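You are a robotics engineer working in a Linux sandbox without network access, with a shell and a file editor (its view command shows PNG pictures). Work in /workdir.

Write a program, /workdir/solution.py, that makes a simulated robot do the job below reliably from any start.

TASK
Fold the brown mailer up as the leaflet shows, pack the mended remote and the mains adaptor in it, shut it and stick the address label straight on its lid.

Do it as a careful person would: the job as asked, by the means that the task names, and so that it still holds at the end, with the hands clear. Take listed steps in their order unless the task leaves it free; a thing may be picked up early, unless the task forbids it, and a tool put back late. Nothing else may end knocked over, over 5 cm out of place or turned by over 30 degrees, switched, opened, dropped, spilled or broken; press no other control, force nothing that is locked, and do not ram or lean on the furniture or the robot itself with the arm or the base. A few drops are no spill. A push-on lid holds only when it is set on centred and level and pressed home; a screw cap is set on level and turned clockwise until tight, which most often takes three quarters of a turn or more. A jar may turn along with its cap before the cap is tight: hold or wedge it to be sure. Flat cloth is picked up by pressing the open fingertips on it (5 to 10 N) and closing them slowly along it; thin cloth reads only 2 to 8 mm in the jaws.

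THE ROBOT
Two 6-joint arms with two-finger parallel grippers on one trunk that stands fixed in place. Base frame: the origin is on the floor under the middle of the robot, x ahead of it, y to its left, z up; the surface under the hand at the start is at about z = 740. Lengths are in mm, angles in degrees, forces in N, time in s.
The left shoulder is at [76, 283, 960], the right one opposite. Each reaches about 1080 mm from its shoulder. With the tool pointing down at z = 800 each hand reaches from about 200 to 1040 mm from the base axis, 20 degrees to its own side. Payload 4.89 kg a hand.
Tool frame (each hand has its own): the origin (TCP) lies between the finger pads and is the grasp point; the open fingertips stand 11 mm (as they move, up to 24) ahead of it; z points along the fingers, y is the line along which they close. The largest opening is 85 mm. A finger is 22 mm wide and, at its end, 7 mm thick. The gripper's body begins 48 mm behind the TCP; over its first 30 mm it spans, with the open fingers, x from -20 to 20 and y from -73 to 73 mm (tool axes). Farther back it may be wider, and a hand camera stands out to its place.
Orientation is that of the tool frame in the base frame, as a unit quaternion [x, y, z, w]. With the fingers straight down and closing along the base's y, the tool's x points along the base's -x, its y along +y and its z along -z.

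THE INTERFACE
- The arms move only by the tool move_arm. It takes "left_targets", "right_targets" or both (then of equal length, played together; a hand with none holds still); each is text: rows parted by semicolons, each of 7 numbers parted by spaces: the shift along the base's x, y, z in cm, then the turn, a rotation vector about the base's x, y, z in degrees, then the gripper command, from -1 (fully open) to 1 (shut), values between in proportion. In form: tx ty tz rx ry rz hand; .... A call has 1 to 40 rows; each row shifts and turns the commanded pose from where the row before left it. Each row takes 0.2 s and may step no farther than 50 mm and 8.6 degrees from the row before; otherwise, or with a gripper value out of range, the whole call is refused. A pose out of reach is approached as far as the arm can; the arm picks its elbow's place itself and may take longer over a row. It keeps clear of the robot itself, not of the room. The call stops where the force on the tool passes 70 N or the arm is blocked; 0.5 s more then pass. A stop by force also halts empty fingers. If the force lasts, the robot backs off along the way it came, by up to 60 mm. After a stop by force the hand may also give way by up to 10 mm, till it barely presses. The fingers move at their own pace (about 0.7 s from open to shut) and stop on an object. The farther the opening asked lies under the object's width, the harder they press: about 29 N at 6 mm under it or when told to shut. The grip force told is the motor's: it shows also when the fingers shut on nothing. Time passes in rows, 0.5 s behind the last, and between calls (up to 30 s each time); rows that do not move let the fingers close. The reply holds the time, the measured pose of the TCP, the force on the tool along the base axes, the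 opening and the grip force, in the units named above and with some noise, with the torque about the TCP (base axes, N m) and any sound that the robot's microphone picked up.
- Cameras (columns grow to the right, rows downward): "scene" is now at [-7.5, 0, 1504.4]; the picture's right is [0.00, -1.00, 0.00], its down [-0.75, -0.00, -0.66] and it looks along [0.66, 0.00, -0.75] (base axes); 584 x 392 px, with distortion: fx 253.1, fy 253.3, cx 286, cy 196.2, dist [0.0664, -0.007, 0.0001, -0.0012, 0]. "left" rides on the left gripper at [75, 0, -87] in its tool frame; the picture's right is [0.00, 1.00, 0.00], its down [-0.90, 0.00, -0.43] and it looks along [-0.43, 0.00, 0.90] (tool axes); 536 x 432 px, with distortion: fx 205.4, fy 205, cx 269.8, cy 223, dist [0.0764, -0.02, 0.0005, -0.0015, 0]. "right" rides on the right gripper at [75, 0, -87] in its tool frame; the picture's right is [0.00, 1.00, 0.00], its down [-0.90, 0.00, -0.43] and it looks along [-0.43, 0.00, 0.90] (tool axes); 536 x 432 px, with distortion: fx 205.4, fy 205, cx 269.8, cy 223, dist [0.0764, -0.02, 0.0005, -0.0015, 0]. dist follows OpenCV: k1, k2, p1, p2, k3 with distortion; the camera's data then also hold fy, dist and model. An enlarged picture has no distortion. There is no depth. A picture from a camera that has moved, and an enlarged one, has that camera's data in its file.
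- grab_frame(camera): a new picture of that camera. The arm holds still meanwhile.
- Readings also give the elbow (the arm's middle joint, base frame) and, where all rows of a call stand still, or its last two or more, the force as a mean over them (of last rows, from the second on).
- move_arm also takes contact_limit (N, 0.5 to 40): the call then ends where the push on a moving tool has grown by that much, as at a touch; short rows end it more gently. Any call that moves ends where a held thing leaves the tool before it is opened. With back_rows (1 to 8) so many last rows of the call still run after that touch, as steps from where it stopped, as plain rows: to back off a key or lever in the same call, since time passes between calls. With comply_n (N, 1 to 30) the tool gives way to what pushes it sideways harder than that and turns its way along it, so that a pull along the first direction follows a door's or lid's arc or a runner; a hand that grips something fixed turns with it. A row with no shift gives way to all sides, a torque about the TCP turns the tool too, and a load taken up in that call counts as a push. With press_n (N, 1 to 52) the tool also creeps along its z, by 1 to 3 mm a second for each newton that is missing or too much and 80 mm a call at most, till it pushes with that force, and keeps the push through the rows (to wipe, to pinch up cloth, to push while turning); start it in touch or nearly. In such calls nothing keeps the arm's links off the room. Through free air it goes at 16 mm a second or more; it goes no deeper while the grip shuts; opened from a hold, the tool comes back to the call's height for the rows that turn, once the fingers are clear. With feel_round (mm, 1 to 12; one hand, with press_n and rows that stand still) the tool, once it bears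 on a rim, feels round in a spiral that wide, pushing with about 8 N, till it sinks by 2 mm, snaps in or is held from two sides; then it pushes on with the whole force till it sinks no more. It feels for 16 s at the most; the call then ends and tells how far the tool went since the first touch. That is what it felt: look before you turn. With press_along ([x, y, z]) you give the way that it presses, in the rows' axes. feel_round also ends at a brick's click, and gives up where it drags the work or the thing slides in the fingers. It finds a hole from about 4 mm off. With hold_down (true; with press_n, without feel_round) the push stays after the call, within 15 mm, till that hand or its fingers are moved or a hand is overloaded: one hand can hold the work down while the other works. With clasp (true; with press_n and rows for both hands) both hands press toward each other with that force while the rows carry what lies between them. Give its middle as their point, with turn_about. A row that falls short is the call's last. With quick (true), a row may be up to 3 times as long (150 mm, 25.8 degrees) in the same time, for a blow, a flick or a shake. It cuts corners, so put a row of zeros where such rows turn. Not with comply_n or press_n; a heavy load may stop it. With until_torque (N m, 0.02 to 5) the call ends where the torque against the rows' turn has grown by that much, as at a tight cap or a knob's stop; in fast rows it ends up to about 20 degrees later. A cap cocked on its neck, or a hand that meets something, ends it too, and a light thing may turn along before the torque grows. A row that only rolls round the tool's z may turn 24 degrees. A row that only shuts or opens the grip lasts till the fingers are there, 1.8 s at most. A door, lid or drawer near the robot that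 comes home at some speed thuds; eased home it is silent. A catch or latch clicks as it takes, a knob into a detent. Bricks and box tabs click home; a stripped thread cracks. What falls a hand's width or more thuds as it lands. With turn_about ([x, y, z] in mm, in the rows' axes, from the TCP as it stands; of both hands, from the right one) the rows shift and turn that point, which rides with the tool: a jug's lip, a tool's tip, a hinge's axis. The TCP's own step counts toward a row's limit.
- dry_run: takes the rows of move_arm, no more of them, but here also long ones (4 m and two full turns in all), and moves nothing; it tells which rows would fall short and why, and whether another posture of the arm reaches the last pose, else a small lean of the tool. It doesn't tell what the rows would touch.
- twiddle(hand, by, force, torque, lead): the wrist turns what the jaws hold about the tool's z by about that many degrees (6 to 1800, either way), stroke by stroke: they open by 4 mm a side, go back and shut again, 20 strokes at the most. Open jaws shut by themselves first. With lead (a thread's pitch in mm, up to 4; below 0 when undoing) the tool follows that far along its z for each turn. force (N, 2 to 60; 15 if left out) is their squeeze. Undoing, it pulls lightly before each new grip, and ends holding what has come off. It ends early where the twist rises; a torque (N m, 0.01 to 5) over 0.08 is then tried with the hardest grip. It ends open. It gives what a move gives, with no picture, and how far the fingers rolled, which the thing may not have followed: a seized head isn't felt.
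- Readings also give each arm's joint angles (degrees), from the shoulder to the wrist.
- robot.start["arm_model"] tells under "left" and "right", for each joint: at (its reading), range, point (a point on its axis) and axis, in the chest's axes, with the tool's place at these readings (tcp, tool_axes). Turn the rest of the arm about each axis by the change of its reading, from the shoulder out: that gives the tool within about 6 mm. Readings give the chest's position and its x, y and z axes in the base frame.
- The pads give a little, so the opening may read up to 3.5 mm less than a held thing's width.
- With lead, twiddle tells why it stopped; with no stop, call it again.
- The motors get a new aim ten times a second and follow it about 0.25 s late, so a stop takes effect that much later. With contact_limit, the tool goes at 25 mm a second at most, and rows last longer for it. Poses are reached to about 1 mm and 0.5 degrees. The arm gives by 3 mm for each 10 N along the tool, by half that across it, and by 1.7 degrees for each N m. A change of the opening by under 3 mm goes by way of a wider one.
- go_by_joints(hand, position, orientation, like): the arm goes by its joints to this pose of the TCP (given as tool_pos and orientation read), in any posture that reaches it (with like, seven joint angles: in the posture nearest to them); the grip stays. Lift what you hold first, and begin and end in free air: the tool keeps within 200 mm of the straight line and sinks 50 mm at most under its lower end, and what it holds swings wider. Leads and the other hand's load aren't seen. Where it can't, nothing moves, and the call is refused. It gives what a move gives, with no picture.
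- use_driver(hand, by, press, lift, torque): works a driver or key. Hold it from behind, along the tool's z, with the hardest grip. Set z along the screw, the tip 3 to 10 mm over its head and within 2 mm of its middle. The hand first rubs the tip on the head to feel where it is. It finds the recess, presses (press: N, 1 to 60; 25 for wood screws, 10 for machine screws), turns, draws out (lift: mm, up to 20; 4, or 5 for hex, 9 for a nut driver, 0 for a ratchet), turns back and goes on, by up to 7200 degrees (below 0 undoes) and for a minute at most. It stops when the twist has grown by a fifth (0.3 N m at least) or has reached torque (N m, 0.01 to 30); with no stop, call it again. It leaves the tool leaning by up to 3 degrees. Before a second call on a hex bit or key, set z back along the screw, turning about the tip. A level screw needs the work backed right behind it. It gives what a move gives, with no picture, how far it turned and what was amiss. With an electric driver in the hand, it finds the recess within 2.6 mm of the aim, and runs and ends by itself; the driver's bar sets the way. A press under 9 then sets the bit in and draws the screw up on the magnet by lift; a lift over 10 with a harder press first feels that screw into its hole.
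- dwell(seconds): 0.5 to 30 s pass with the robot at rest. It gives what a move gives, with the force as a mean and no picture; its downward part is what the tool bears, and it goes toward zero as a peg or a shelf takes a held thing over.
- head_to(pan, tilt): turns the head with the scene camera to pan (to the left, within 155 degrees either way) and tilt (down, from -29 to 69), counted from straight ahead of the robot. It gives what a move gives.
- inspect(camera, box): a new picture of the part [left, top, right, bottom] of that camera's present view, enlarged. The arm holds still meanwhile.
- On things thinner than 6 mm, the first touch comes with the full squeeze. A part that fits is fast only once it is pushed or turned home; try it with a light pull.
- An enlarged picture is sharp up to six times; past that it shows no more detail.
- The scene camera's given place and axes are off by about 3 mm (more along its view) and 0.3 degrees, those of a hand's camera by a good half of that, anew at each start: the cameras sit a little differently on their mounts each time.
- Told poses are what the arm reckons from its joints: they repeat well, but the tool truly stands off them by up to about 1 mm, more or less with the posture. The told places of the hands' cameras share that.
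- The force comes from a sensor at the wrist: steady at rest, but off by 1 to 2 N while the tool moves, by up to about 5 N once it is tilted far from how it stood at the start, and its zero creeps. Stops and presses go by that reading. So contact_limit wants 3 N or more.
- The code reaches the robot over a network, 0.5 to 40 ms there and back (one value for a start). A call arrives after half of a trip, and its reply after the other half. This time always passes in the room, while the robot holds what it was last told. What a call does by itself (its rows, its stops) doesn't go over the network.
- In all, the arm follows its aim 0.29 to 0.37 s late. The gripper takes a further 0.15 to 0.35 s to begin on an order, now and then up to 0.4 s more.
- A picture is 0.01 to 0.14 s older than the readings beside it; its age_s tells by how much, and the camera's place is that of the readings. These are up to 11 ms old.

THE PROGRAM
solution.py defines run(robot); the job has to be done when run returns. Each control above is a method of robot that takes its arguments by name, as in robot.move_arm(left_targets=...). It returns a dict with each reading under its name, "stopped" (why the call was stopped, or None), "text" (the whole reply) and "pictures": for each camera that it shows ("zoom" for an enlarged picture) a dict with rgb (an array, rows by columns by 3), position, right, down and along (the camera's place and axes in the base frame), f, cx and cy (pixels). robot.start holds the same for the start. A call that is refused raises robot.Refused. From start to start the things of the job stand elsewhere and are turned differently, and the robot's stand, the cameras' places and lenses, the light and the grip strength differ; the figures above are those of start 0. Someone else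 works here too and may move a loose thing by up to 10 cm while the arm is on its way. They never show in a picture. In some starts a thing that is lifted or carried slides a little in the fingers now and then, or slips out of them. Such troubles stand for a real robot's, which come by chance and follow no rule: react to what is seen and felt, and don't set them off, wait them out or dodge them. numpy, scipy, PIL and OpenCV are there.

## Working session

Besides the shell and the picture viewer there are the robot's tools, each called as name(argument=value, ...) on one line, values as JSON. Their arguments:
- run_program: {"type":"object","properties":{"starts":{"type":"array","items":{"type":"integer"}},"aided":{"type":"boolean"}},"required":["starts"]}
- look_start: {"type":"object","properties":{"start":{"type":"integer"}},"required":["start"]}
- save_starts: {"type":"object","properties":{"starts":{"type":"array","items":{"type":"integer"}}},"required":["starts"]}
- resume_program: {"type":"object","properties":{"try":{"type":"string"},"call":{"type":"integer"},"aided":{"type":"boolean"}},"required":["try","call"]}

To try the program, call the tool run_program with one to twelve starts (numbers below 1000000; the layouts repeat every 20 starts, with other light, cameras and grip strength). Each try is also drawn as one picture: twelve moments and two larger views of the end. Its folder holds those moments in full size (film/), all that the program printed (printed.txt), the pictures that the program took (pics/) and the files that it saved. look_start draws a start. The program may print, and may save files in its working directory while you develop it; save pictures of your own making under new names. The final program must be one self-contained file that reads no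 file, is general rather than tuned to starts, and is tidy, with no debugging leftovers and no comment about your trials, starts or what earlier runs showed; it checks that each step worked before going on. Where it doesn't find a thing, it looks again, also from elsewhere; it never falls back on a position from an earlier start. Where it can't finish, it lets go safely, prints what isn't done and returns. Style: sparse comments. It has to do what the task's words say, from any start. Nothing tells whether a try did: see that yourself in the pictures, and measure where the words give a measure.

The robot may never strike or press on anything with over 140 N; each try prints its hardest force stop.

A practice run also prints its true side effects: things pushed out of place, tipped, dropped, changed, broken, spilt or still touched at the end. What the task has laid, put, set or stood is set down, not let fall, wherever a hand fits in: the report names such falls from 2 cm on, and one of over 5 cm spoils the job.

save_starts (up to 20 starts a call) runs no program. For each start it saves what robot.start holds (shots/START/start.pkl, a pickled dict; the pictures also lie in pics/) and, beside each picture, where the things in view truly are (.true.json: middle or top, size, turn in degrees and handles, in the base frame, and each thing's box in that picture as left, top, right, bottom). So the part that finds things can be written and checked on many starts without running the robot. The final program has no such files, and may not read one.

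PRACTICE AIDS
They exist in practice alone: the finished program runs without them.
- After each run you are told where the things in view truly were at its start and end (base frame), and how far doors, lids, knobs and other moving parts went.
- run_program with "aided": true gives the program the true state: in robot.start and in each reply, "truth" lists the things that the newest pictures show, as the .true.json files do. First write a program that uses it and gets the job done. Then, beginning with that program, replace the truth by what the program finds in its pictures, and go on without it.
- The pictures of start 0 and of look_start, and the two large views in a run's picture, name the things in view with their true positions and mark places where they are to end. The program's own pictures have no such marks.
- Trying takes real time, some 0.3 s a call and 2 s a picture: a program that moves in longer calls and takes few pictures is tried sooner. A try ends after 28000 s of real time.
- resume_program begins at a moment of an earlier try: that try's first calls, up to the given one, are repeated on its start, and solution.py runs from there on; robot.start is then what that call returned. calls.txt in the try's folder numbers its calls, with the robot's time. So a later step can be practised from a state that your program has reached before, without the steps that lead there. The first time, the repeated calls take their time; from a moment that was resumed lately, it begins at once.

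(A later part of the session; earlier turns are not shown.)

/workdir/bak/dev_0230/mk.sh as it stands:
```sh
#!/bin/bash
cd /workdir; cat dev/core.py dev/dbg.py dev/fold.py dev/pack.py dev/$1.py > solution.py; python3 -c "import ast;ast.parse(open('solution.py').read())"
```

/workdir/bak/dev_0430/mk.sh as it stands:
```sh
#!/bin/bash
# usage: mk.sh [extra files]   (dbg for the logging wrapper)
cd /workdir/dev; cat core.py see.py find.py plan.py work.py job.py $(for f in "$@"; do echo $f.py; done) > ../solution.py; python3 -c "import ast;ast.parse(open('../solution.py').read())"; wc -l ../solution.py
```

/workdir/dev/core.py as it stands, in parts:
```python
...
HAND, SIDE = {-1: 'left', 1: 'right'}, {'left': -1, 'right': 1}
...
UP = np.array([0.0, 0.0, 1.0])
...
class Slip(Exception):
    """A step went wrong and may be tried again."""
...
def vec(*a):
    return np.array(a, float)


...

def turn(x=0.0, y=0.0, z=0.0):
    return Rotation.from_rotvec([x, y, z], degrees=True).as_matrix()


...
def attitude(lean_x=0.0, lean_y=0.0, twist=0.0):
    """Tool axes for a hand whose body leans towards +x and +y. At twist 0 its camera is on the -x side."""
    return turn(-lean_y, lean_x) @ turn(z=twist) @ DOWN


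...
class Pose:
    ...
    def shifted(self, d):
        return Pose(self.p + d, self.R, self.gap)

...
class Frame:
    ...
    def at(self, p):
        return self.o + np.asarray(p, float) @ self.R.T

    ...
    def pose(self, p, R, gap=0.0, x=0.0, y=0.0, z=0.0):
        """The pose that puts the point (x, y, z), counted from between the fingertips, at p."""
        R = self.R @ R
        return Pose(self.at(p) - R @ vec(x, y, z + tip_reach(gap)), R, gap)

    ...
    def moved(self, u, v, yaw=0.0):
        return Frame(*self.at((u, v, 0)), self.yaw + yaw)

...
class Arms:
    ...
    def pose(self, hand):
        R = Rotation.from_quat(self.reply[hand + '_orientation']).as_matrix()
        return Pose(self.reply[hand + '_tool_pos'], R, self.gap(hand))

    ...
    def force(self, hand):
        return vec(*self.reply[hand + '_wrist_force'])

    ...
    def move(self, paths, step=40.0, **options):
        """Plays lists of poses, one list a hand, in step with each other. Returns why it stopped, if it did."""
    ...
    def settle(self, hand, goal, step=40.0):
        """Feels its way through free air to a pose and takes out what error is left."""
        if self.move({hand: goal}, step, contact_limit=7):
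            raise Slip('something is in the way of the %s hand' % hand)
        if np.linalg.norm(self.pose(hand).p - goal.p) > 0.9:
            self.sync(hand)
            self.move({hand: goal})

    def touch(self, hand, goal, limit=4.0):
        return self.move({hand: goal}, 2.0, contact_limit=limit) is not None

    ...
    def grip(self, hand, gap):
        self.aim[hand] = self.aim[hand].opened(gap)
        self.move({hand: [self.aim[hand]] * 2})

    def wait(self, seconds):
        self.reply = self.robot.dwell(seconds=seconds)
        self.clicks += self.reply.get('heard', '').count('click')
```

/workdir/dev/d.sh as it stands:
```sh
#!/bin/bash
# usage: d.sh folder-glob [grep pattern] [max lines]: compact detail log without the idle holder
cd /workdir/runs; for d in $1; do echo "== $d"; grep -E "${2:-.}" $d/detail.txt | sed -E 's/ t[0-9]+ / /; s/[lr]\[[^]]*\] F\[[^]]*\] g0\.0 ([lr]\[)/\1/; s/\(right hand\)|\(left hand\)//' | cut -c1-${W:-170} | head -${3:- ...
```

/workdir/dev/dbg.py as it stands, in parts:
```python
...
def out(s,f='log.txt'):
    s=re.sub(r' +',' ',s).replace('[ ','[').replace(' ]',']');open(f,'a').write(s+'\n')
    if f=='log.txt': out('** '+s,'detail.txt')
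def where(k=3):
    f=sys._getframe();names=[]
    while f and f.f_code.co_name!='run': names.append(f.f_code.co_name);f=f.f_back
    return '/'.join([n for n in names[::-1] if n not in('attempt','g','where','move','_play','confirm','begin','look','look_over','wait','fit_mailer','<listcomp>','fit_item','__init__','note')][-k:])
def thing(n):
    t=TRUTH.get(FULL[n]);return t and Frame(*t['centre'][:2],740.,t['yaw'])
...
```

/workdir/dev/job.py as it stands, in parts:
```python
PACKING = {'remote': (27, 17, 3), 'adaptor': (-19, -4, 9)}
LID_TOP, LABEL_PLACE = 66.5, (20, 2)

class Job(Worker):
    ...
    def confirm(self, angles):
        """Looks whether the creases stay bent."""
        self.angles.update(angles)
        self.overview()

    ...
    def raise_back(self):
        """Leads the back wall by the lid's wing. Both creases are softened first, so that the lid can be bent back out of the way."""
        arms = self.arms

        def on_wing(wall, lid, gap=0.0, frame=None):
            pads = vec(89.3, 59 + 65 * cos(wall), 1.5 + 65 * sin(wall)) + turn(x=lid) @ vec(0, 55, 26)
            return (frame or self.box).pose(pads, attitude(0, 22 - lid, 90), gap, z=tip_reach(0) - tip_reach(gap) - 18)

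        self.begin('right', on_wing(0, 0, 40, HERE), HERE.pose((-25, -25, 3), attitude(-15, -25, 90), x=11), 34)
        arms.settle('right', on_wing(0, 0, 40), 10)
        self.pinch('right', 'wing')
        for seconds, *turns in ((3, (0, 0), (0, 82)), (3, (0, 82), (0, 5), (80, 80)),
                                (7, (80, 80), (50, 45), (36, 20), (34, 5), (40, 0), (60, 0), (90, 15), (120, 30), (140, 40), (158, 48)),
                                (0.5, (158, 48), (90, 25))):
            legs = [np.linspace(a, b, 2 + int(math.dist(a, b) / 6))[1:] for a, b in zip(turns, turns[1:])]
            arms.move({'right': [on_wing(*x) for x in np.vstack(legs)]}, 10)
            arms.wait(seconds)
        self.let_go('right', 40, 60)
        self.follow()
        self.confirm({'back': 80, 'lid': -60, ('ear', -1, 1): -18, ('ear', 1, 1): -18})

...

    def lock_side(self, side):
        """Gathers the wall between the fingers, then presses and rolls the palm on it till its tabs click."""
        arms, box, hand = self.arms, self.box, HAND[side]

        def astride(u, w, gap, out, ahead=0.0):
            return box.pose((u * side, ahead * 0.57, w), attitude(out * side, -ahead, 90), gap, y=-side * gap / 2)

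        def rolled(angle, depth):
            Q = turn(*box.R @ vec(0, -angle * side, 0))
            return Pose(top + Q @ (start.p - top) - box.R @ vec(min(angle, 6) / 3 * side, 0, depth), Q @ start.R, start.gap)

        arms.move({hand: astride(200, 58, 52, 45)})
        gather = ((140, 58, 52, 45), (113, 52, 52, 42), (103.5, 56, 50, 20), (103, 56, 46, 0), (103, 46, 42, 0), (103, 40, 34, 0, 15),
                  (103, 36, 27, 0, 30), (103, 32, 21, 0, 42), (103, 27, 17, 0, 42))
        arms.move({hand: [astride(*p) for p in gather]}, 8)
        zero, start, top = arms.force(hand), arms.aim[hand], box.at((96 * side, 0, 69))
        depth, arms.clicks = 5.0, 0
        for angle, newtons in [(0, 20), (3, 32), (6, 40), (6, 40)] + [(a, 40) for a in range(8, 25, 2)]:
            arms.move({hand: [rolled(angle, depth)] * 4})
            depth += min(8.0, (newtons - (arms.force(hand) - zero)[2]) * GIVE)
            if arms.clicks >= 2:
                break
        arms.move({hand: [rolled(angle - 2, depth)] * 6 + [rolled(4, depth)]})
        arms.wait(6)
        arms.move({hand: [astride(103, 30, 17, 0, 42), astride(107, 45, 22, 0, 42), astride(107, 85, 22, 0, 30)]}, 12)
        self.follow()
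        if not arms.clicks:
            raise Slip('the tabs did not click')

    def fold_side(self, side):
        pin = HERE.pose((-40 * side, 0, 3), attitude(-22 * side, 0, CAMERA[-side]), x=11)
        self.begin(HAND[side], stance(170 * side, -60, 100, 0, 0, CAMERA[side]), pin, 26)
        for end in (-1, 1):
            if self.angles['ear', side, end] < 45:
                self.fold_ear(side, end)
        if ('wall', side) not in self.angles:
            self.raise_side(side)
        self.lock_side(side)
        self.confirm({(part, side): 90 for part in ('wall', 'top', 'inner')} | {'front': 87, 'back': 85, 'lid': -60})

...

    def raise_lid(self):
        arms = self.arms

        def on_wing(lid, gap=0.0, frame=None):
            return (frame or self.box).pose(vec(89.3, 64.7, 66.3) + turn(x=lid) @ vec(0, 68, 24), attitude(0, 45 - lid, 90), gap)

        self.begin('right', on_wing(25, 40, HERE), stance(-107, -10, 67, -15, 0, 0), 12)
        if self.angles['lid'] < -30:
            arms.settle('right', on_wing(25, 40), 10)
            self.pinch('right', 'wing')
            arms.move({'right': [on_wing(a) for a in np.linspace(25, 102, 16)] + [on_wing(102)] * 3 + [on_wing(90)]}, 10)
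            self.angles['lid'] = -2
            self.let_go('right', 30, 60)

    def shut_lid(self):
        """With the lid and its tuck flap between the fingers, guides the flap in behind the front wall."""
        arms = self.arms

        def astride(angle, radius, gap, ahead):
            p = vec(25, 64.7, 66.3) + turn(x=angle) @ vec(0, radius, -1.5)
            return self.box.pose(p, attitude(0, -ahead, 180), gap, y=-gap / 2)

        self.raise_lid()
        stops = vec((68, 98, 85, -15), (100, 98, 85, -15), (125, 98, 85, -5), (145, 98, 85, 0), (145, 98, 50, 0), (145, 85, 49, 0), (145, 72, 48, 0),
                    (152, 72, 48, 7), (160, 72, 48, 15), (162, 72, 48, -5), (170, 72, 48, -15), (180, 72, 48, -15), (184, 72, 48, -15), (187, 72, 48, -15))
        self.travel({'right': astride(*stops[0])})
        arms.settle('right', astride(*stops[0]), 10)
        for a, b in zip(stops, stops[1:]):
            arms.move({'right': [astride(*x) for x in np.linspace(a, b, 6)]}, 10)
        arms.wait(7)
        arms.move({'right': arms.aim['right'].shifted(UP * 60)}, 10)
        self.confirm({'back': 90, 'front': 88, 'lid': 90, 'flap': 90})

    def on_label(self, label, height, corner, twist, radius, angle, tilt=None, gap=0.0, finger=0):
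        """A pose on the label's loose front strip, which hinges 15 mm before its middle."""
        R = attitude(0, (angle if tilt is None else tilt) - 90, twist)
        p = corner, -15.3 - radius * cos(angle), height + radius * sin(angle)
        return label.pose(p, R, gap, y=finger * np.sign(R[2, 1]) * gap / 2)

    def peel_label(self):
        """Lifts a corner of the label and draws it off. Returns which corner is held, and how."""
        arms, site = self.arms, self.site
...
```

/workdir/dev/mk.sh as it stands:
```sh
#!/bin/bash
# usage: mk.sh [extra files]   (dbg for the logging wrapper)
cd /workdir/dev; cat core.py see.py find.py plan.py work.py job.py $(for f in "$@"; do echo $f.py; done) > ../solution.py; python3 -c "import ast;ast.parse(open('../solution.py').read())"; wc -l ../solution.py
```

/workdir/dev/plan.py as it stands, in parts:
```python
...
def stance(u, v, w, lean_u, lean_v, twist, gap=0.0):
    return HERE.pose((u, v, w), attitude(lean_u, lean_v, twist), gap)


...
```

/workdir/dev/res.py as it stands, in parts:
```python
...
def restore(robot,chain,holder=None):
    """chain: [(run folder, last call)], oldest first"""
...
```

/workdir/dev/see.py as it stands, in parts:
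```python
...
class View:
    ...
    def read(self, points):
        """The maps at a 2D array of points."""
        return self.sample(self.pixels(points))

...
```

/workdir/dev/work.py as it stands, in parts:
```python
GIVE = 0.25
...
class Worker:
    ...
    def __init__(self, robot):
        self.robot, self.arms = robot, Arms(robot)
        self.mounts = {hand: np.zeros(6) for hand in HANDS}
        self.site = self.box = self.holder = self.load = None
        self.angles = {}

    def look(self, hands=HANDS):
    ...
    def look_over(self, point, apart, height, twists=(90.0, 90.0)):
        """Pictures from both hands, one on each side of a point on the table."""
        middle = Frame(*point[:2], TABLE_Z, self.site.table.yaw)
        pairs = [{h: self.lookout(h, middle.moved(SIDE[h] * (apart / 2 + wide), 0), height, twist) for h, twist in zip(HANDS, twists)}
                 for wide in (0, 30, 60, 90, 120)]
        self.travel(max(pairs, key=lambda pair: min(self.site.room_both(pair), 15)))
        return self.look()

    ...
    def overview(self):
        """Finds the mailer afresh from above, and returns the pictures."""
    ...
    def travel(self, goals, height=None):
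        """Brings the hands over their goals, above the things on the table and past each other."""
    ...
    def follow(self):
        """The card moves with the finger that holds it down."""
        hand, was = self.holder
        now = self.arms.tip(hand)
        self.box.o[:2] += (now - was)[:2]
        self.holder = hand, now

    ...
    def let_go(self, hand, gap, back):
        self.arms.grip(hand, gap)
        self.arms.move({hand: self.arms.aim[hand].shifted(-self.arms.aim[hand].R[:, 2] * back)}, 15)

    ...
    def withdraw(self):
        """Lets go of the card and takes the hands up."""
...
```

```bash
cd /workdir/dev; mkdir -p ../bak/dev_0540 && cp *.py ../bak/dev_0540/; python3 - <<'E'
s=open('job.py').read()
a=s.index("    def lock_side(self, side):");b=s.index("    def fold_side(self, side):")
s=s[:a]+'''    def lock_side(self, side):
        """Gathers the wall between the fingers and draws it down till its tabs click. The palm then seats it."""
        arms, hand = self.arms, HAND[side]

        def astride(u, w, gap, out=0.0, ahead=42.0):
            return self.box.pose((u * side, ahead * 0.57, w), attitude(out * side, -ahead, 90), gap, y=-side * gap / 2)

        arms.move({hand: astride(200, 58, 52, 45, 0)})
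        zero, arms.clicks = arms.force(hand), 0
        gather = (140, 58, 52, 45, 0), (113, 52, 52, 42, 0), (103.5, 56, 50, 20, 0), (103, 56, 46, 0, 0), (103, 46, 42, 0, 0), (103, 27, 34), (103, 27, 27)
        arms.move({hand: [astride(*p) for p in gather]}, 8)
        # The hand rises while it shuts, or the tabs would jam on the floor.
        for p in (103, 29, 21), (103, 31, 17), (103, 33, 13.5), (103, 34, 10), (97.5, 35, 0):
            arms.move({hand: [astride(*p)] * 2}, 4)
        height, presses = 28.0, 0
        for _ in range(14):
            arms.move({hand: [astride(97.5, height, 0)] * 3}, 4)
            lack = 40 - (arms.force(hand) - zero)[2]
            height -= min(4.0, lack * GIVE)
            presses += lack < 5
            if presses == 4:
                break
        arms.wait(4)
        self.tabs[side] += arms.clicks
        arms.grip(hand, 20)
        arms.move({hand: [astride(107, 45, 22), astride(107, 85, 22, 0, 30)]}, 12)
        self.follow()
        if self.tabs[side] < 2:
            raise Slip('the tabs did not click')

'''+s[b:]
a=s.index("    def shut_lid(self):");b=s.index("    def on_label(")
s=s[:a]+'''    def shut_lid(self):
        """The front finger leads the tuck flap in behind the front wall, then the rear one presses the lid home."""
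        arms, hinge = self.arms, vec(10, 62, 66.5)

        def on_flap(lid, flap, radius, lean):
            p = hinge + turn(x=lid) @ (vec(0, 114.5, 0) + turn(x=flap) @ vec(0, radius, -1.5))
            return self.box.pose(p, attitude(0, lean, 180), 60, y=30)

        def on_lid(lid, radius, lean):
            return self.box.pose(hinge + turn(x=lid) @ vec(0, radius, -1.5), attitude(0, lean, 180), 85, y=-42.5)

        self.raise_lid()
        rest = min(85 + self.angles['lid'], 130)
        stops = ((rest - 18, 55, 31, 10), (rest + 8, 58, 32, 8), (0.4 * rest + 89, 72, 34, -3), (143, 97, 37, -15), (147, 114, 37, -14),
                 (154, 112, 33, -7), (161, 110, 27, -4))
        path = [on_flap(*x) for x in between(stops, 5)]
        self.travel({'right': path[0]})
        arms.settle('right', path[0], 10)
        if arms.move({'right': path}, 10, contact_limit=12):
            raise Slip('the tuck flap did not go in')
        arms.move({'right': [on_lid(*x) for x in between(((163, 54, 0), (165, 56, 12), (176, 76, 15)), 3)]}, 10)
        arms.touch('right', on_lid(190, 76, 15), 10)
        arms.wait(7)
        arms.move({'right': arms.aim['right'].shifted(UP * 40)}, 10)
        self.confirm({'back': 90, 'front': 86, 'lid': 90, 'flap': 90})

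'''+s[b:]
s=s.replace("stance(-107, -10, 67, -15, 0, 0), 12)","stance(-107, -10, 67, -15, 0, 0), 22)").replace("self.angles['lid'] = -2","self.angles['lid'] = -8")
s=s.replace("""            legs = [np.linspace(a, b, 2 + int(math.dist(a, b) / 6))[1:] for a, b in zip(turns, turns[1:])]
            arms.move({'right': [on_wing(*x) for x in np.vstack(legs)]}, 10)""","""            arms.move({'right': [on_wing(*x) for x in between(turns, 6)]}, 10)""")
open('job.py','w').write(s)
s=open('core.py').read()
s=s.replace('''def turn(x=0.0''','''def between(stops, step):
    """The stops, filled in with points no farther apart than step."""
    return np.vstack([stops[:1], *(np.linspace(a, b, 2 + int(math.dist(a, b) / step))[1:] for a, b in zip(stops, stops[1:]))])


def turn(x=0.0''')
open('core.py','w').write(s)
s=open('work.py').read()
s=s.replace("        self.angles = {}\n","        self.angles, self.tabs = {}, {-1: 0, 1: 0}\n")
open('work.py','w').write(s)
E
grep -nE "^#4(0[5-9]|1[0-9]|2[0-2]) " ../runs/056_start7/detail.txt | cut -c1-130
cat > x.py <<'E'

def test(robot):
    job=restore(robot,[('056_start7',CALL)]);arms=job.arms
    job.overview()
    job.shut_lid()
E

```

```text
414:#405 t841 pack/overview box[-0.5 1.2]-0.3 
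420:#408 t845 shut_lid/raise_lid/travel l[-106.9 -11.8 197.4] F[-1 0 0] g0.0 r[91.1 116. 200.7] F[0 0 -1] g40.5 box[-0.3 0.6]+0.2 
421:#409 t846 shut_lid/raise_lid/fix box[-0.3 0.6]+0.2 
423:#412 t849 shut_lid/raise_lid/settle r[90.7 115.7 160.5] F[0 0 0] g40.5 box[-0.6 0.4]+0.3 
424:#413 t850 shut_lid/raise_lid/settle r[89.8 116.6 158.6] F[1 1 -1] g40.5 box[-0.6 0.4]+0.3 
425:#414 t855 raise_lid/hold/settle l[-107.7 -11.5 74.1] F[-1 0 1] g0.0 box[-0.6 0.4]+0.3 
426:#415 t856 raise_lid/hold/settle l[-106.5 -9.9 75.2] F[-1 0 0] g0.0 box[-0.6 0.4]+0.3 
427:#416 t857 shut_lid/raise_lid/hold l[-106.4 -10. 66.4] F[-1 -1 3] g0.0 box[-0.6 0.4]+0.3 
428:#417 t858 raise_lid/hold/bear l[-106.3 -10. 66.2] F[-2 -2 8] g0.0 box[-0.6 0.4]+0.3 
429:#418 t859 raise_lid/hold/bear l[-106.4 -10.1 66.2] F[-1 1 10] g0.0 box[-0.6 0.4]+0.3 
430:#419 t860 raise_lid/hold/push l[-106.4 -10.1 66.1] F[-2 0 13] g0.0 box[-0.6 0.4]+0.3 
431:#420 t861 shut_lid/raise_lid/fix l[-106.4 -10. 66.1] F[-2 0 13] g0.0 box[-0.5 0.4]+0.3 
433:#422 t863 shut_lid/raise_lid/settle l[-105.9 -9.8 66.1] F[-2 0 13] g0.0 r[89.9 116. 117.5] F[0 1 -1] g40.5 box[-0. 0.2]+0.1 
```

```bash
cd /workdir/dev; cat > x.py <<'E'

def test(robot):
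    job=restore(robot,[('056_start7',407)]);arms=job.arms
    move=arms.move
    def slow(paths,step=40.,**k):
        p=paths.get('right')
        if 'shut_lid' in where(1) and isinstance(p,list) and len(p)>6:
            for i in range(0,len(p),3):
                r=move({'right':p[i:i+3]},step,**k)
                if r: return r
            return None
        return move(paths,step,**k)
    arms.move=slow
    job.shut_lid()
E
sed -i "s/'<listcomp>','fit_item'/'<listcomp>','slow','fit_item'/" dbg.py; ./mk.sh dbg res x
```

```text
1572 ../solution.py
```

resume_program(try="056_start7", call=407, aided=true)

```text
start 7: the program ran to its end; ended at 925 s after 47 calls; force stops 0; side effects: none; picture: runs/059_start7/film.png
truly, at the start (base frame, mm): brown mailer middle [525.0, 72.0, 741.0], turned -73.0 degrees; mended remote middle [320.0, 217.0, 748.0], turned -74.0 degrees; brown mailer inside top [529.0, 73.0, 743.0], turned -73.0 degrees; mains adaptor middle [587.0, 349.0, 751.0], turned -79.0 degrees; address label middle [752.0, -268.0, 815.0], turned -44.0 degrees; brown mailer right inner wall middle [584.0, -124.0, 741.0], turned to 0.0 degrees (shut 90.0, open 0.0); brown mailer right wall top middle [574.0, -91.0, 741.0], turned to 0.0 degrees (shut 90.0, open 0.0); brown mailer right outer wall middle [563.0, -56.0, 741.0], turned to -0.0 degrees (shut 90.0, open 0.0); brown mailer right front ear middle [474.0, -73.0, 741.0], turned to -0.0 degrees (shut 90.0, open 0.0); brown mailer right back ear middle [647.0, -21.0, 741.0], turned to 0.0 degrees (shut 90.0, open 0.0); brown mailer left lid wing middle [667.0, 233.0, 741.0], turned to 0.0 degrees (shut 90.0, open 0.0); brown mailer left back ear middle [576.0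, 216.0, 741.0], turned to 0.0 degrees (shut 90.0, open 0.0); brown mailer front wall middle [438.0, 45.0, 741.0], turned to 0.0 degrees (shut 90.0, open 0.0); brown mailer back wall middle [613.0, 98.0, 741.0], turned to -0.0 degrees (shut 90.0, open 0.0); brown mailer right lid wing middle [732.0, 15.0, 741.0], turned to 0.0 degrees (shut 90.0, open 0.0); label feeder middle [778.0, -241.0, 777.0], turned -44.0 degrees
truly, at the end (base frame, mm): brown mailer middle [513.0, 86.0, 741.0], turned -76.0 degrees; address label middle [752.0, -268.0, 815.0], turned -44.0 degrees; brown mailer left wall top middle [490.0, 181.0, 806.0], turned to 92.6 degrees (shut 90.0, open 0.0); brown mailer right wall top middle [537.0, -9.0, 807.0], turned to 90.2 degrees (shut 90.0, open 0.0); brown mailer lid middle [514.0, 86.0, 804.0], turned to 91.1 degrees (shut 90.0, open 0.0); brown mailer left lid wing middle [493.0, 171.0, 780.0], turned to 93.7 degrees (shut 90.0, open 0.0); brown mailer left front ear middle [456.0, 172.0, 775.0], turned to 89.5 degrees (shut 90.0, open 0.0); brown mailer left outer wall middle [489.0, 184.0, 774.0], turned to 89.6 degrees (shut 90.0, open 0.0); brown mailer left inner wall middle [491.0, 177.0, 774.0], turned to 86.8 degrees (shut 90.0, open 0.0); brown mailer right lid wing middle [535.0, -1.0, 780.0], turned to 90.4 degrees (shut 90.0, open 0.0); brown mailer right outer wall middle [537.0, -12.0, 774.0], turned to 89.6 degrees (shut 90.0, open 0.0); brown mailer right inner wall middle [536.0, -5.0, 774.0], turned to 89.2 degrees (shut 90.0, open 0.0); brown mailer front wall middle [453.0, 71.0, 774.0], turned to 84.9 degrees (shut 90.0, open 0.0); brown mailer tuck flap middle [459.0, 72.0, 773.0], turned to 88.4 degrees (shut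 90.0, open 0.0); brown mailer back wall middle [570.0, 100.0, 774.0], turned to 91.2 degrees (shut 90.0, open 0.0); brown mailer right front ear middle [502.0, -18.0, 775.0], turned to 89.5 degrees (shut 90.0, open 0.0)
truly, parts that move: brown mailer right inner wall turns from 90 (shut) to 0 (open) degrees: 0 at the start, 0 to 110 on the way, 89.2 at the end; brown mailer right wall top turns from 90 (shut) to 0 (open) degrees: 0 at the start, 0 to 92.5 on the way, 90.2 at the end; brown mailer right outer wall turns from 90 (shut) to 0 (open) degrees: -0 at the start, -0 to 90.7 on the way, 89.6 at the end; brown mailer right front ear turns from 90 (shut) to 0 (open) degrees: -0 at the start, -0 to 92.9 on the way, 89.5 at the end; brown mailer right back ear turns from 90 (shut) to 0 (open) degrees: 0 at the start, 0 to 92.9 on the way, 89.5 at the end; brown mailer left lid wing turns from 90 (shut) to 0 (open) degrees: 0 at the start, 0 to 93.9 on the way, 93.7 at the end; brown mailer left back ear turns from 90 (shut) to 0 (open) degrees: 0 at the start, -32.4 to 151.2 on the way, 89.5 at the end; brown mailer front wall turns from 90 (shut) to 0 (open) degrees: 0 at the start, 0 to 85.2 on the way, 84.9 at the end
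```

```bash
cd /workdir; dev/d.sh 059_start7 . 70 | tail -48
```

```text
== 059_start7
#408 shut_lid/raise_lid/travel r[88.2 115.9 197.9] F[1 0 0] g40.8 box[0. 0.]+0.0 LLidw=94 LWt=93 LbE=90 LfE=90 LiW=87 Lid=-65 LoW=90 RLidw=90 RWt=91 RbE=90 RfE=90 RiW=88 
#409 shut_lid/raise_lid/fix box[0. 0.]+0.0 
raise_lid/fix #411 [0. 0.]+0.0>[-0.3 0.8]+0.1 0.88/234
#412 shut_lid/raise_lid/settle r[88.6 115.9 159.1] F[0 0 0] g40.8 box[-0.3 0.8]+0.1 
#413 raise_lid/hold/settle l[-106.5 -9.5 74.3] F[0 0 0] g0.0 box[-0.3 0.8]+0.1 
#414 raise_lid/hold/settle l[-107.7 -9. 75.3] F[-1 -1 0] g0.0 box[-0.3 0.8]+0.1 
#415 shut_lid/raise_lid/hold l[-107.5 -9.1 65.9] F[-1 -1 2] g0.0 box[-0.3 0.8]+0.1 
#416 raise_lid/hold/bear l[-107.1 -9.1 65.6] F[-1 -4 13] g0.0 box[-0.3 0.8]+0.1 
#417 raise_lid/hold/bear l[-106.5 -9.1 65.5] F[-1 -2 21] g0.0 box[-0.3 0.8]+0.1 
#418 raise_lid/hold/push l[-107. -9.1 65.4] F[-2 -3 24] g0.0 box[-0.3 0.8]+0.1 
#419 shut_lid/raise_lid/fix l[-107.6 -9.1 65.4] F[-1 -3 24] g0.0 box[-0.9 0.8]+0.1 
raise_lid/fix #420 [-0.9 0.8]+0.1>[-0.2 0.3]+0.2 0.93/114
#421 shut_lid/raise_lid/settle r[88.9 115.8 117.4] F[0 0 0] g40.5 box[-0.2 0.3]+0.2 
#422 raise_lid/pinch/grip r[89.2 114.9 115.9] F[1 1 -1] g3.2 box[-0.2 0.3]+0.2 
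#423 test/shut_lid/raise_lid r[89.1 40.3 134.5] F[-1 2 2] g2.7 box[-0.2 0.3]+0.2 Lid=-3 
#424 raise_lid/let_go/grip r[88.9 39.4 135.3] F[-3 1 3] g30.0 box[-0.2 0.3]+0.2 Lid=-14 
#425 shut_lid/raise_lid/let_go r[88.3 -2.8 177.9] F[-1 0 3] g30.0 box[-0.2 0.3]+0.2 bW=87 
#426 shut_lid/travel/rise r[88.1 -2.2 248.8] F[-3 1 2] g30.0 box[-0.2 0.3]+0.2 
#427 test/shut_lid/travel r[9.5 140.4 249.3] F[0 0 -1] g62.1 box[-0.2 0.3]+0.2 
#428 test/shut_lid/settle r[9.5 140.2 188.7] F[0 0 0] g59.9 box[-0.2 0.3]+0.2 
#429 test/shut_lid/settle r[9.6 139.6 188.] F[0 0 0] g59.7 box[-0.2 0.3]+0.2 
#430 test/shut_lid r[10.2 119.1 194.5] F[0 0 -1] g59.9 box[-0.2 0.3]+0.2 
#431 test/shut_lid r[9.7 87.5 197.4] F[0 1 0] g59.9 box[-0.2 0.3]+0.2 Lid=-2 
#432 test/shut_lid r[10. 55.6 192.7] F[-1 1 1] g59.7 box[-0.2 0.3]+0.2 Lid=10 T=56 
#433 test/shut_lid r[10.2 25.7 181.3] F[0 0 0] g59.9 box[-0.2 0.3]+0.2 Lid=23 T=59 
#434 test/shut_lid r[10.1 1.3 162.1] F[0 0 2] g59.9 box[-0.2 0.3]+0.2 Lid=36 T=62 
#435 test/shut_lid r[10.2 -11.4 144.5] F[1 -1 3] g60.5 box[-0.2 0.3]+0.2 Lid=46 T=71 
#436 test/shut_lid r[9.9 -18.9 124.9] F[0 -2 3] g60.5 box[-0.2 0.3]+0.2 Lid=55 T=80 
#437 test/shut_lid r[9.9 -19.5 109.] F[-2 -4 3] g60.8 box[-0.2 0.3]+0.2 Lid=62 T=92 
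#438 test/shut_lid r[9.8 -13.9 100.6] F[0 -4 4] g61.3 box[0. 1.3]+0.2 Lid=64 T=107 
#439 test/shut_lid r[10.1 -16.6 87.5] F[-1 -3 3] g60.8 box[0. 1.3]+0.2 Lid=69 T=105 
#440 test/shut_lid r[9.9 -17.5 82.8] F[1 -3 8] g62.9 box[0. 1.3]+0.2 Lid=74 T=102 
#441 test/shut_lid r[10. -31.3 88.2] F[2 3 3] g85.0 box[0. 1.3]+0.2 T=96 
#442 test/shut_lid r[10.2 -31.8 93.1] F[1 2 3] g85.0 box[0. 1.3]+0.2 
#443 test/shut_lid r[10.9 -40.6 90.2] F[0 3 2] g85.0 box[0. 1.3]+0.2 Lid=76 T=98 
#444 test/shut_lid r[10.2 -49.5 87.1] F[0 2 1] g85.0 box[-0.2 0.3]+0.2 Lid=82 T=95 
#445 test/shut_lid r[10.1 -54.1 84.4] F[0 2 2] g85.0 box[-0.2 0.3]+0.2 Lid=85 T=93 
#446 test/shut_lid/touch r[10.2 -51.1 74.1] F[0 0 2] g85.0 box[-0.2 0.3]+0.2 Lid=91 T=88 STOP row 10 : the force on the tool changed by as mu 
#447 test/shut_lid l[-106.4 -9.4 65.4] F[-1 0 23] g0.0 box[-0.2 0.3]+0.2 
#448 test/shut_lid r[10.2 -51.1 113.6] F[0 -1 0] g85.0 box[-0.2 0.3]+0.2 
#449 travel/rise/let_up l[-107.6 -11.3 78.6] F[-1 0 0] g0.0 box[-0.2 0.3]+0.2 
#450 overview/travel/rise l[-107.5 -11.3 93.5] F[0 0 0] g0.0 box[-0.2 0.3]+0.2 
#451 shut_lid/overview/travel r[111.2 107.8 299.3] F[0 0 0] g0.0 box[-0.2 0.3]+0.2 
#452 test/shut_lid/overview box[-0.2 0.3]+0.2 
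shut_lid/overview #454 [-0.2 0.3]+0.2>[-1. 0.3]+0.1 0.91/542
```

```bash
cd /workdir/dev; cat > x.py <<'E'

def test(robot):
    job=restore(robot,[('056_start7',407)]);arms=job.arms
    move=arms.move
    def slow(paths,step=40.,**k):
        p=paths.get('right')
        if 'shut_lid' in where(1) and isinstance(p,list) and len(p)>12:
            for i in range(0,len(p),4):
                r=move({'right':p[i:i+4]},step,**k)
                if r: return r
            return None
        return move(paths,step,**k)
    arms.move=slow
    rl=job.raise_lid
    job.confirm=lambda a:None
    for off in (-24,-6):
        def raise_lid():
            rl();job.box=job.box.moved(0,off)
        job.raise_lid=raise_lid
        try: job.shut_lid()
        except Slip as e: out(str(e))
        job.withdraw();job.box=thing('box');job.angles['lid']=45
        job.look_over(job.box.at((0,40,0)),260,300)
        out(str(ANG))
        if ANG['Lid']>85: break
E
./mk.sh dbg res x
```

```text
1583 ../solution.py
```

resume_program(try="056_start7", call=407, aided=true)

```text
start 7: the program ran to its end; ended at 986 s after 81 calls; force stops 0; side effects: none; picture: runs/060_start7/film.png
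truly, at the start (base frame, mm): brown mailer middle [525.0, 72.0, 741.0], turned -73.0 degrees; mended remote middle [320.0, 217.0, 748.0], turned -74.0 degrees; brown mailer inside top [529.0, 73.0, 743.0], turned -73.0 degrees; mains adaptor middle [587.0, 349.0, 751.0], turned -79.0 degrees; address label middle [752.0, -268.0, 815.0], turned -44.0 degrees; brown mailer right inner wall middle [584.0, -124.0, 741.0], turned to 0.0 degrees (shut 90.0, open 0.0); brown mailer right wall top middle [574.0, -91.0, 741.0], turned to 0.0 degrees (shut 90.0, open 0.0); brown mailer right outer wall middle [563.0, -56.0, 741.0], turned to -0.0 degrees (shut 90.0, open 0.0); brown mailer right front ear middle [474.0, -73.0, 741.0], turned to -0.0 degrees (shut 90.0, open 0.0); brown mailer right back ear middle [647.0, -21.0, 741.0], turned to 0.0 degrees (shut 90.0, open 0.0); brown mailer left lid wing middle [667.0, 233.0, 741.0], turned to 0.0 degrees (shut 90.0, open 0.0); brown mailer left back ear middle [576.0, 216.0, 741.0], turned to 0.0 degrees (shut 90.0, open 0.0); brown mailer front wall middle [438.0, 45.0, 741.0], turned to 0.0 degrees (shut 90.0, open 0.0); brown mailer back wall middle [613.0, 98.0, 741.0], turned to -0.0 degrees (shut 90.0, open 0.0); brown mailer right lid wing middle [732.0, 15.0, 741.0], turned to 0.0 degrees (shut 90.0, open 0.0); label feeder middle [778.0, -241.0, 777.0], turned -44.0 degrees
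truly, at the end (base frame, mm): brown mailer middle [515.0, 85.0, 741.0], turned -76.0 degrees; mended remote middle [538.0, 90.0, 751.0], turned 14.0 degrees; brown mailer inside top [518.0, 86.0, 743.0], turned -76.0 degrees; mains adaptor middle [496.0, 80.0, 754.0], turned -166.0 degrees; address label middle [752.0, -268.0, 815.0], turned -44.0 degrees; brown mailer tuck flap middle [461.0, 72.0, 888.0], turned to 37.7 degrees (shut 90.0, open 0.0); brown mailer left lid wing middle [492.0, 170.0, 829.0], turned to 93.7 degrees (shut 90.0, open 0.0); brown mailer lid middle [530.0, 89.0, 846.0], turned to 45.6 degrees (shut 90.0, open 0.0); brown mailer left wall top middle [491.0, 180.0, 806.0], turned to 92.5 degrees (shut 90.0, open 0.0); brown mailer right lid wing middle [535.0, -2.0, 829.0], turned to 90.3 degrees (shut 90.0, open 0.0); brown mailer right wall top middle [538.0, -10.0, 807.0], turned to 89.1 degrees (shut 90.0, open 0.0); brown mailer left outer wall middle [490.0, 183.0, 774.0], turned to 89.6 degrees (shut 90.0, open 0.0); brown mailer left inner wall middle [492.0, 176.0, 774.0], turned to 86.9 degrees (shut 90.0, open 0.0); brown mailer right inner wall middle [537.0, -6.0, 775.0], turned to 90.2 degrees (shut 90.0, open 0.0); brown mailer right outer wall middle [539.0, -13.0, 774.0], turned to 89.6 degrees (shut 90.0, open 0.0); brown mailer front wall middle [454.0, 70.0, 774.0], turned to 84.9 degrees (shut 90.0, open 0.0)
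truly, parts that move: brown mailer right inner wall turns from 90 (shut) to 0 (open) degrees: 0 at the start, 0 to 90.2 on the way, 90.2 at the end; brown mailer right wall top turns from 90 (shut) to 0 (open) degrees: 0 at the start, 0 to 91 on the way, 89.1 at the end; brown mailer right outer wall turns from 90 (shut) to 0 (open) degrees: -0 at the start, -0 to 89.6 on the way, 89.6 at the end; brown mailer right front ear turns from 90 (shut) to 0 (open) degrees: -0 at the start, -0 to 89.5 on the way, 89.5 at the end; brown mailer right back ear turns from 90 (shut) to 0 (open) degrees: 0 at the start, 0 to 89.5 on the way, 89.5 at the end; brown mailer left lid wing turns from 90 (shut) to 0 (open) degrees: 0 at the start, 0 to 93.8 on the way, 93.7 at the end; brown mailer left back ear turns from 90 (shut) to 0 (open) degrees: 0 at the start, 0 to 90 on the way, 89.5 at the end; brown mailer front wall turns from 90 (shut) to 0 (open) degrees: 0 at the start, 0 to 85 on the way, 84.9 at the end
```

```bash
cd /workdir; W=230 dev/d.sh 060_start7 "test/shut_lid |\*\*|touch" 70
```

```text
== 060_start7
#431 test/shut_lid r[9.9 109.3 197.1] F[0 1 0] g59.9 box[0.3 24.5]-0.8 Lid=-1 
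#432 test/shut_lid r[10.3 65.8 196.] F[0 1 0] g59.9 box[0.3 24.5]-0.8 Lid=13 T=53 
#433 test/shut_lid r[10.3 25.4 181.4] F[0 1 0] g59.9 box[0.3 24.5]-0.8 Lid=27 T=56 
#434 test/shut_lid r[9.3 -3.3 156.9] F[0 1 1] g59.9 box[0.3 24.5]-0.8 Lid=40 T=58 
#435 test/shut_lid r[10.4 -16.5 131.8] F[-1 1 1] g59.9 box[0.3 24.5]-0.8 Lid=50 T=65 
#436 test/shut_lid r[9.7 -19.1 109.4] F[-2 -1 3] g60.5 box[0.3 24.5]-0.8 Lid=60 T=69 
#437 test/shut_lid r[10.1 -13.5 96.9] F[1 1 2] g60.8 box[0.3 24.5]-0.8 Lid=67 T=72 
#438 test/shut_lid r[9.9 -17.6 79.5] F[0 0 2] g59.9 box[0.3 24.5]-0.8 Lid=83 T=53 
#439 test/shut_lid r[10. -33.2 89.2] F[0 1 1] g85.0 box[0.3 24.5]-0.8 Lid=77 
#440 test/shut_lid r[10.1 -38.8 90.8] F[1 0 1] g85.0 box[0.3 24.5]-0.8 Lid=80 
#441 test/shut_lid r[9.8 -49.4 87.8] F[0 3 1] g85.0 box[0.3 24.5]-0.8 Lid=83 T=50 
#442 test/shut_lid r[9.9 -53.1 86.2] F[1 4 4] g85.0 box[0.3 24.5]-0.8 T=42 
#443 test/shut_lid/touch r[9.7 -49.6 80.2] F[1 1 3] g85.0 box[0.3 24.5]-0.8 Lid=86 T=29 STOP row 8 : the force on the tool changed by as muc 
#444 test/shut_lid l[-107. 16. 65.3] F[-1 -1 22] g0.0 box[0.3 24.5]-0.8 
#445 test/shut_lid r[10.2 -49.9 119.5] F[1 1 0] g85.0 box[0.3 24.5]-0.8 Lid=64 T=38 
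** {'RLidw': 90.3, 'T': 37.7, 'LLidw': 93.7, 'LWt': 92.5, 'Lid': 45.5, 'RWt': 90.4, 'LfE': 89.5, 'LoW': 89.6, 'LiW': 86.8, 'LbE': 89.5, 'RbE': 89.5, 'RiW': 89.0, 'RoW': 89.6, 'RfE': 89.5, 'fW': 84.9, 'bW': 86.7}
#469 test/shut_lid r[9.9 -5.4 156.2] F[0 0 -1] g59.9 box[-0. 7.]-0.8 
#470 test/shut_lid r[9.4 -25. 129.7] F[0 0 0] g59.9 box[-0. 7.]-0.8 Lid=52 T=44 
#471 test/shut_lid r[9.7 -25.7 121.1] F[0 -1 2] g60.5 box[-0. 7.]-0.8 Lid=58 T=51 
#472 test/shut_lid r[10. -22.1 114.7] F[1 -4 3] g60.8 box[-0. 7.]-0.8 Lid=61 T=69 
#473 test/shut_lid r[10. -15.4 103.2] F[0 -5 3] g61.3 box[-0. 7.]-0.8 Lid=71 T=79 
#474 test/shut_lid r[10.4 -16.6 89.4] F[2 -7 5] g61.6 box[0.2 8.]+0.2 Lid=76 T=76 
#475 test/shut_lid r[10.2 -18.9 81.7] F[3 -7 6] g62.1 box[0.5 9.]+0.2 Lid=80 T=69 
#476 test/shut_lid r[9.7 -32.3 89.1] F[0 1 1] g85.0 box[0.5 9.]+0.2 Lid=78 RWt=90 RiW=90 T=48 
#477 test/shut_lid r[9.9 -37.7 91.1] F[1 2 0] g85.0 box[0.5 9.]+0.2 Lid=81 
#478 test/shut_lid r[9.8 -48.8 87.4] F[1 2 2] g85.0 box[0.5 9.]+0.2 Lid=86 T=46 
#479 test/shut_lid r[9.6 -53.4 85.5] F[2 2 3] g85.0 box[0.5 9.]+0.2 T=40 
#480 test/shut_lid/touch r[9.4 -51.3 80.7] F[1 1 3] g85.0 box[0.5 9.]+0.2 T=32 STOP row 7 : the force on the tool changed by as muc 
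#481 test/shut_lid l[-105.9 0.7 65.3] F[-2 0 22] g0.0 box[0.5 9.]+0.2 
#482 test/shut_lid r[10. -51.3 120.2] F[1 1 -1] g85.0 box[0.5 9.]+0.2 Lid=60 T=38 
** {'RLidw': 90.3, 'T': 37.7, 'LLidw': 93.7, 'LWt': 92.5, 'Lid': 45.6, 'RWt': 89.1, 'LfE': 89.5, 'LoW': 89.6, 'LiW': 86.9, 'LbE': 89.5, 'RbE': 89.5, 'RiW': 90.2, 'RoW': 89.6, 'RfE': 89.5, 'fW': 84.9, 'bW': 91.2}
```

```bash
cd /workdir/dev; python3 - <<'E'
s=open('job.py').read()
s=s.replace("""            self.angles['lid'] = -8
            self.let_go('right', 30, 60)
""","""            self.let_go('right', 30, 60)
        elif self.angles['lid'] > 15:
            path = [behind_flap(a) for a in np.linspace(87 + self.angles['lid'], 45, 18)]
            start = path[0].shifted(self.box.R @ vec(0, -30, 0))
            self.travel({'right': start})
            arms.settle('right', start, 10)
            arms.move({'right': path}, 12)
            arms.wait(6)
            arms.move({'right': path[:-9:-1]}, 12)
        self.angles['lid'] = -10
""")
s=s.replace("""    def raise_lid(self):
        arms = self.arms
""","""    def raise_lid(self):
        \"\"\"Leaves the lid about upright: by its wing if it lies back, by its flap if it has sprung open again.\"\"\"
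        arms = self.arms

        def behind_flap(lid):
            return self.box.pose(LID_HINGE + turn(x=lid) @ vec(0, 155.5, 41) - UP * 22, attitude(0, 0, 90), x=-11)
""")
s=s.replace("        arms, hinge = self.arms, vec(10, 62, 66.5)\n","        arms = self.arms\n").replace("p = hinge + turn(x=lid) @ (vec(0, 114.5","p = LID_HINGE + turn(x=lid) @ (vec(0, 114.5").replace("self.box.pose(hinge + turn(x=lid) @ vec(0, radius","self.box.pose(LID_HINGE + turn(x=lid) @ vec(0, radius")
s=s.replace("LID_TOP, LABEL_PLACE = 66.5, (20, 2)","LID_HINGE, LID_TOP, LABEL_PLACE = vec(10, 62, 66.5), 66.5, (20, 2)")
a=s.index("        rest = min(85");b=s.index("        path = [on_flap")
s=s[:a]+"""        stops = ((55, 55, 35, 10), (83, 58, 36, 8), (119, 72, 38, -3), (141, 98, 40, -15), (145, 117, 40, -14), (153, 115, 35, -7), (161, 112, 28, -4))
"""+s[b:]
open('job.py','w').write(s)
E
sed -i 's/for off in (-24,-6)/for off in (-30,-6)/' x.py; ./mk.sh dbg res x
```

```text
1593 ../solution.py
```

resume_program(try="056_start7", call=407, aided=true)

```text
start 7: the program ran to its end; ended at 1018 s after 91 calls; force stops 0; side effects: none; picture: runs/061_start7/film.png
truly, at the start (base frame, mm): brown mailer middle [525.0, 72.0, 741.0], turned -73.0 degrees; mended remote middle [320.0, 217.0, 748.0], turned -74.0 degrees; brown mailer inside top [529.0, 73.0, 743.0], turned -73.0 degrees; mains adaptor middle [587.0, 349.0, 751.0], turned -79.0 degrees; address label middle [752.0, -268.0, 815.0], turned -44.0 degrees; brown mailer right inner wall middle [584.0, -124.0, 741.0], turned to 0.0 degrees (shut 90.0, open 0.0); brown mailer right wall top middle [574.0, -91.0, 741.0], turned to 0.0 degrees (shut 90.0, open 0.0); brown mailer right outer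 wall middle [563.0, -56.0, 741.0], turned to -0.0 degrees (shut 90.0, open 0.0); brown mailer right front ear middle [474.0, -73.0, 741.0], turned to -0.0 degrees (shut 90.0, open 0.0); brown mailer right back ear middle [647.0, -21.0, 741.0], turned to 0.0 degrees (shut 90.0, open 0.0); brown mailer left lid wing middle [667.0, 233.0, 741.0], turned to 0.0 degrees (shut 90.0, open 0.0); brown mailer left back ear middle [576.0, 216.0, 741.0], turned to 0.0 degrees (shut 90.0, open 0.0); brown mailer front wall middle [438.0, 45.0, 741.0], turned to 0.0 degrees (shut 90.0, open 0.0); brown mailer back wall middle [613.0, 98.0, 741.0], turned to -0.0 degrees (shut 90.0, open 0.0); brown mailer right lid wing middle [732.0, 15.0, 741.0], turned to 0.0 degrees (shut 90.0, open 0.0); label feeder middle [778.0, -241.0, 777.0], turned -44.0 degrees
truly, at the end (base frame, mm): brown mailer middle [526.0, 88.0, 741.0], turned -70.0 degrees; mended remote middle [551.0, 95.0, 751.0], turned 21.0 degrees; brown mailer inside top [530.0, 89.0, 743.0], turned -70.0 degrees; mains adaptor middle [509.0, 80.0, 754.0], turned -159.0 degrees; address label middle [752.0, -268.0, 815.0], turned -44.0 degrees; brown mailer tuck flap middle [475.0, 69.0, 888.0], turned to 36.5 degrees (shut 90.0, open 0.0); brown mailer left lid wing middle [495.0, 170.0, 828.0], turned to 93.7 degrees (shut 90.0, open 0.0); brown mailer lid middle [541.0, 93.0, 846.0], turned to 45.8 degrees (shut 90.0, open 0.0); brown mailer right lid wing middle [556.0, 3.0, 828.0], turned to 90.0 degrees (shut 90.0, open 0.0); brown mailer left wall top middle [493.0, 179.0, 806.0], turned to 92.5 degrees (shut 90.0, open 0.0); brown mailer right wall top middle [560.0, -4.0, 807.0], turned to 89.5 degrees (shut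 90.0, open 0.0); brown mailer left outer wall middle [492.0, 183.0, 774.0], turned to 89.6 degrees (shut 90.0, open 0.0); brown mailer left inner wall middle [494.0, 176.0, 774.0], turned to 86.8 degrees (shut 90.0, open 0.0); brown mailer right outer wall middle [561.0, -7.0, 774.0], turned to 89.6 degrees (shut 90.0, open 0.0); brown mailer right inner wall middle [559.0, -1.0, 775.0], turned to 89.8 degrees (shut 90.0, open 0.0); brown mailer back wall middle [581.0, 108.0, 774.0], turned to 91.2 degrees (shut 90.0, open 0.0)
truly, parts that move: brown mailer right inner wall turns from 90 (shut) to 0 (open) degrees: 0 at the start, 0 to 89.8 on the way, 89.8 at the end; brown mailer right wall top turns from 90 (shut) to 0 (open) degrees: 0 at the start, 0 to 91 on the way, 89.5 at the end; brown mailer right outer wall turns from 90 (shut) to 0 (open) degrees: -0 at the start, -0 to 89.6 on the way, 89.6 at the end; brown mailer right front ear turns from 90 (shut) to 0 (open) degrees: -0 at the start, -0 to 89.5 on the way, 89.5 at the end; brown mailer right back ear turns from 90 (shut) to 0 (open) degrees: 0 at the start, 0 to 89.5 on the way, 89.5 at the end; brown mailer left lid wing turns from 90 (shut) to 0 (open) degrees: 0 at the start, 0 to 93.8 on the way, 93.7 at the end; brown mailer left back ear turns from 90 (shut) to 0 (open) degrees: 0 at the start, 0 to 89.9 on the way, 89.5 at the end; brown mailer front wall turns from 90 (shut) to 0 (open) degrees: 0 at the start, 0 to 85 on the way, 84.9 at the end
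```

```bash
cd /workdir; W=200 dev/d.sh 061_start7 "test/shut_lid |\*\*|touch|raise_lid r" 70 | tail -32
```

```text
#437 test/shut_lid r[10.3 -12.3 103.3] F[1 -5 4] g67.5 box[-0.3 31.7]+0.3 Lid=58 T=80 
#438 test/shut_lid r[10. -16.5 87.9] F[-1 -7 6] g68.3 box[-0.3 31.7]+0.3 Lid=63 T=78 
#439 test/shut_lid r[10.1 -19.4 81.5] F[0 -6 5] g68.9 box[-0.3 31.7]+0.3 Lid=66 T=75 
#440 test/shut_lid r[10.5 -33.4 89.1] F[0 -1 1] g85.0 box[-0.8 33.9]+1.3 Lid=84 T=53 
#441 test/shut_lid r[9.9 -39. 90.4] F[0 1 1] g85.0 box[-0.8 33.9]+1.3 T=50 
#442 test/shut_lid r[9.9 -49.5 87.7] F[1 2 1] g85.0 box[-0.8 33.9]+1.3 T=46 
#443 test/shut_lid r[9.8 -53.6 86.7] F[1 3 4] g85.0 box[-0.8 33.9]+1.3 T=41 
#444 test/shut_lid/touch r[9.9 -50.2 79.8] F[0 1 3] g85.0 box[-0.8 33.9]+1.3 Lid=86 T=24 STOP row 8 : the force on the tool changed by as muc 
#445 test/shut_lid l[-107. 20.8 65.3] F[-1 0 22] g0.0 box[-0.8 33.9]+1.3 
#446 test/shut_lid r[9.9 -50.4 119.7] F[1 1 0] g85.0 box[-0.8 33.9]+1.3 Lid=66 T=33 
** {'RLidw': 90.1, 'T': 32.9, 'LLidw': 93.7, 'LWt': 92.5, 'Lid': 46.0, 'RWt': 89.8, 'LfE': 89.5, 'LoW': 89.6, 'LiW': 86.8, 'LbE': 89.5, 'RbE': 89.5, 'RiW': 89.6, 'RoW': 89.6, 'RfE': 89.5, 'fW': 84.9, 
** raise_lid/fix #465 [-1.6 0.2]-0.0>[-0.9 0.4]+0.3 0.79/63
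** JUMP #470 raise_lid/raise_lid/see brown mailer [516.0, 87.0, 741.0]->[527.0, 88.0, 741.0] yaw -75.0->-70.0
** JUMP #470 raise_lid/raise_lid/see mended remote [540.0, 91.0, 751.0]->[551.0, 95.0, 751.0] yaw 15.0->21.0
** JUMP #470 raise_lid/raise_lid/see mains adaptor [497.0, 80.0, 754.0]->[509.0, 80.0, 754.0] yaw -165.0->-159.0
#477 test/shut_lid r[10.4 113.7 198.7] F[0 1 0] g60.5 box[0.7 16.4]+5.3 
#478 test/shut_lid r[10.5 69.1 198.4] F[0 1 0] g60.5 box[0.7 16.4]+5.3 Lid=9 T=35 
#479 test/shut_lid r[10.9 30.2 185.6] F[0 1 1] g60.5 box[0.7 16.4]+5.3 Lid=24 T=39 
#480 test/shut_lid r[10.9 -0.8 162.9] F[-1 1 1] g60.8 box[0.7 16.4]+5.3 Lid=39 T=43 
#481 test/shut_lid r[10.4 -14.7 138.3] F[-2 0 2] g60.8 box[0.7 16.4]+5.3 Lid=50 T=51 
#482 test/shut_lid r[11.2 -20.2 112.5] F[0 -2 2] g61.3 box[0.7 16.4]+5.3 Lid=60 T=67 
#483 test/shut_lid r[10.2 -10.5 100.8] F[0 -5 3] g61.6 box[1. 17.3]+5.3 T=91 
#484 test/shut_lid r[10.7 -14.9 86.2] F[0 -4 5] g62.9 box[1. 17.3]+5.3 Lid=69 T=82 
#485 test/shut_lid r[10.8 -16.9 78.5] F[0 -3 3] g61.6 box[1. 17.3]+5.3 Lid=78 T=65 
#486 test/shut_lid r[10.4 -32.1 89.4] F[-2 1 1] g85.0 box[1. 17.3]+5.3 Lid=75 RWt=90 T=47 
#487 test/shut_lid r[10.1 -38.2 90.5] F[1 2 1] g85.0 box[1. 17.3]+5.3 Lid=78 
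#488 test/shut_lid r[10.6 -48.7 87.] F[0 2 1] g85.0 box[1. 17.3]+5.3 Lid=83 
#489 test/shut_lid r[10.6 -53.7 85.3] F[0 3 3] g85.0 box[1. 17.3]+5.3 Lid=85 T=40 
#490 test/shut_lid/touch r[10.8 -50.5 80.8] F[1 1 3] g85.0 box[1. 17.3]+5.3 T=29 STOP row 7 : the force on the tool changed by as muc 
#491 test/shut_lid l[-106. -4.4 65.] F[-1 0 22] g0.0 box[0.7 16.4]+5.3 
#492 test/shut_lid r[11.2 -50.7 119.4] F[0 1 -1] g84.8 box[0.7 16.4]+5.3 Lid=63 T=36 
** {'RLidw': 90.0, 'T': 36.5, 'LLidw': 93.7, 'LWt': 92.5, 'Lid': 45.8, 'RWt': 89.5, 'LfE': 89.5, 'LoW': 89.6, 'LiW': 86.8, 'LbE': 89.5, 'RbE': 89.5, 'RiW': 89.8, 'RoW': 89.6, 'RfE': 89.5, 'fW': 84.9, 
```

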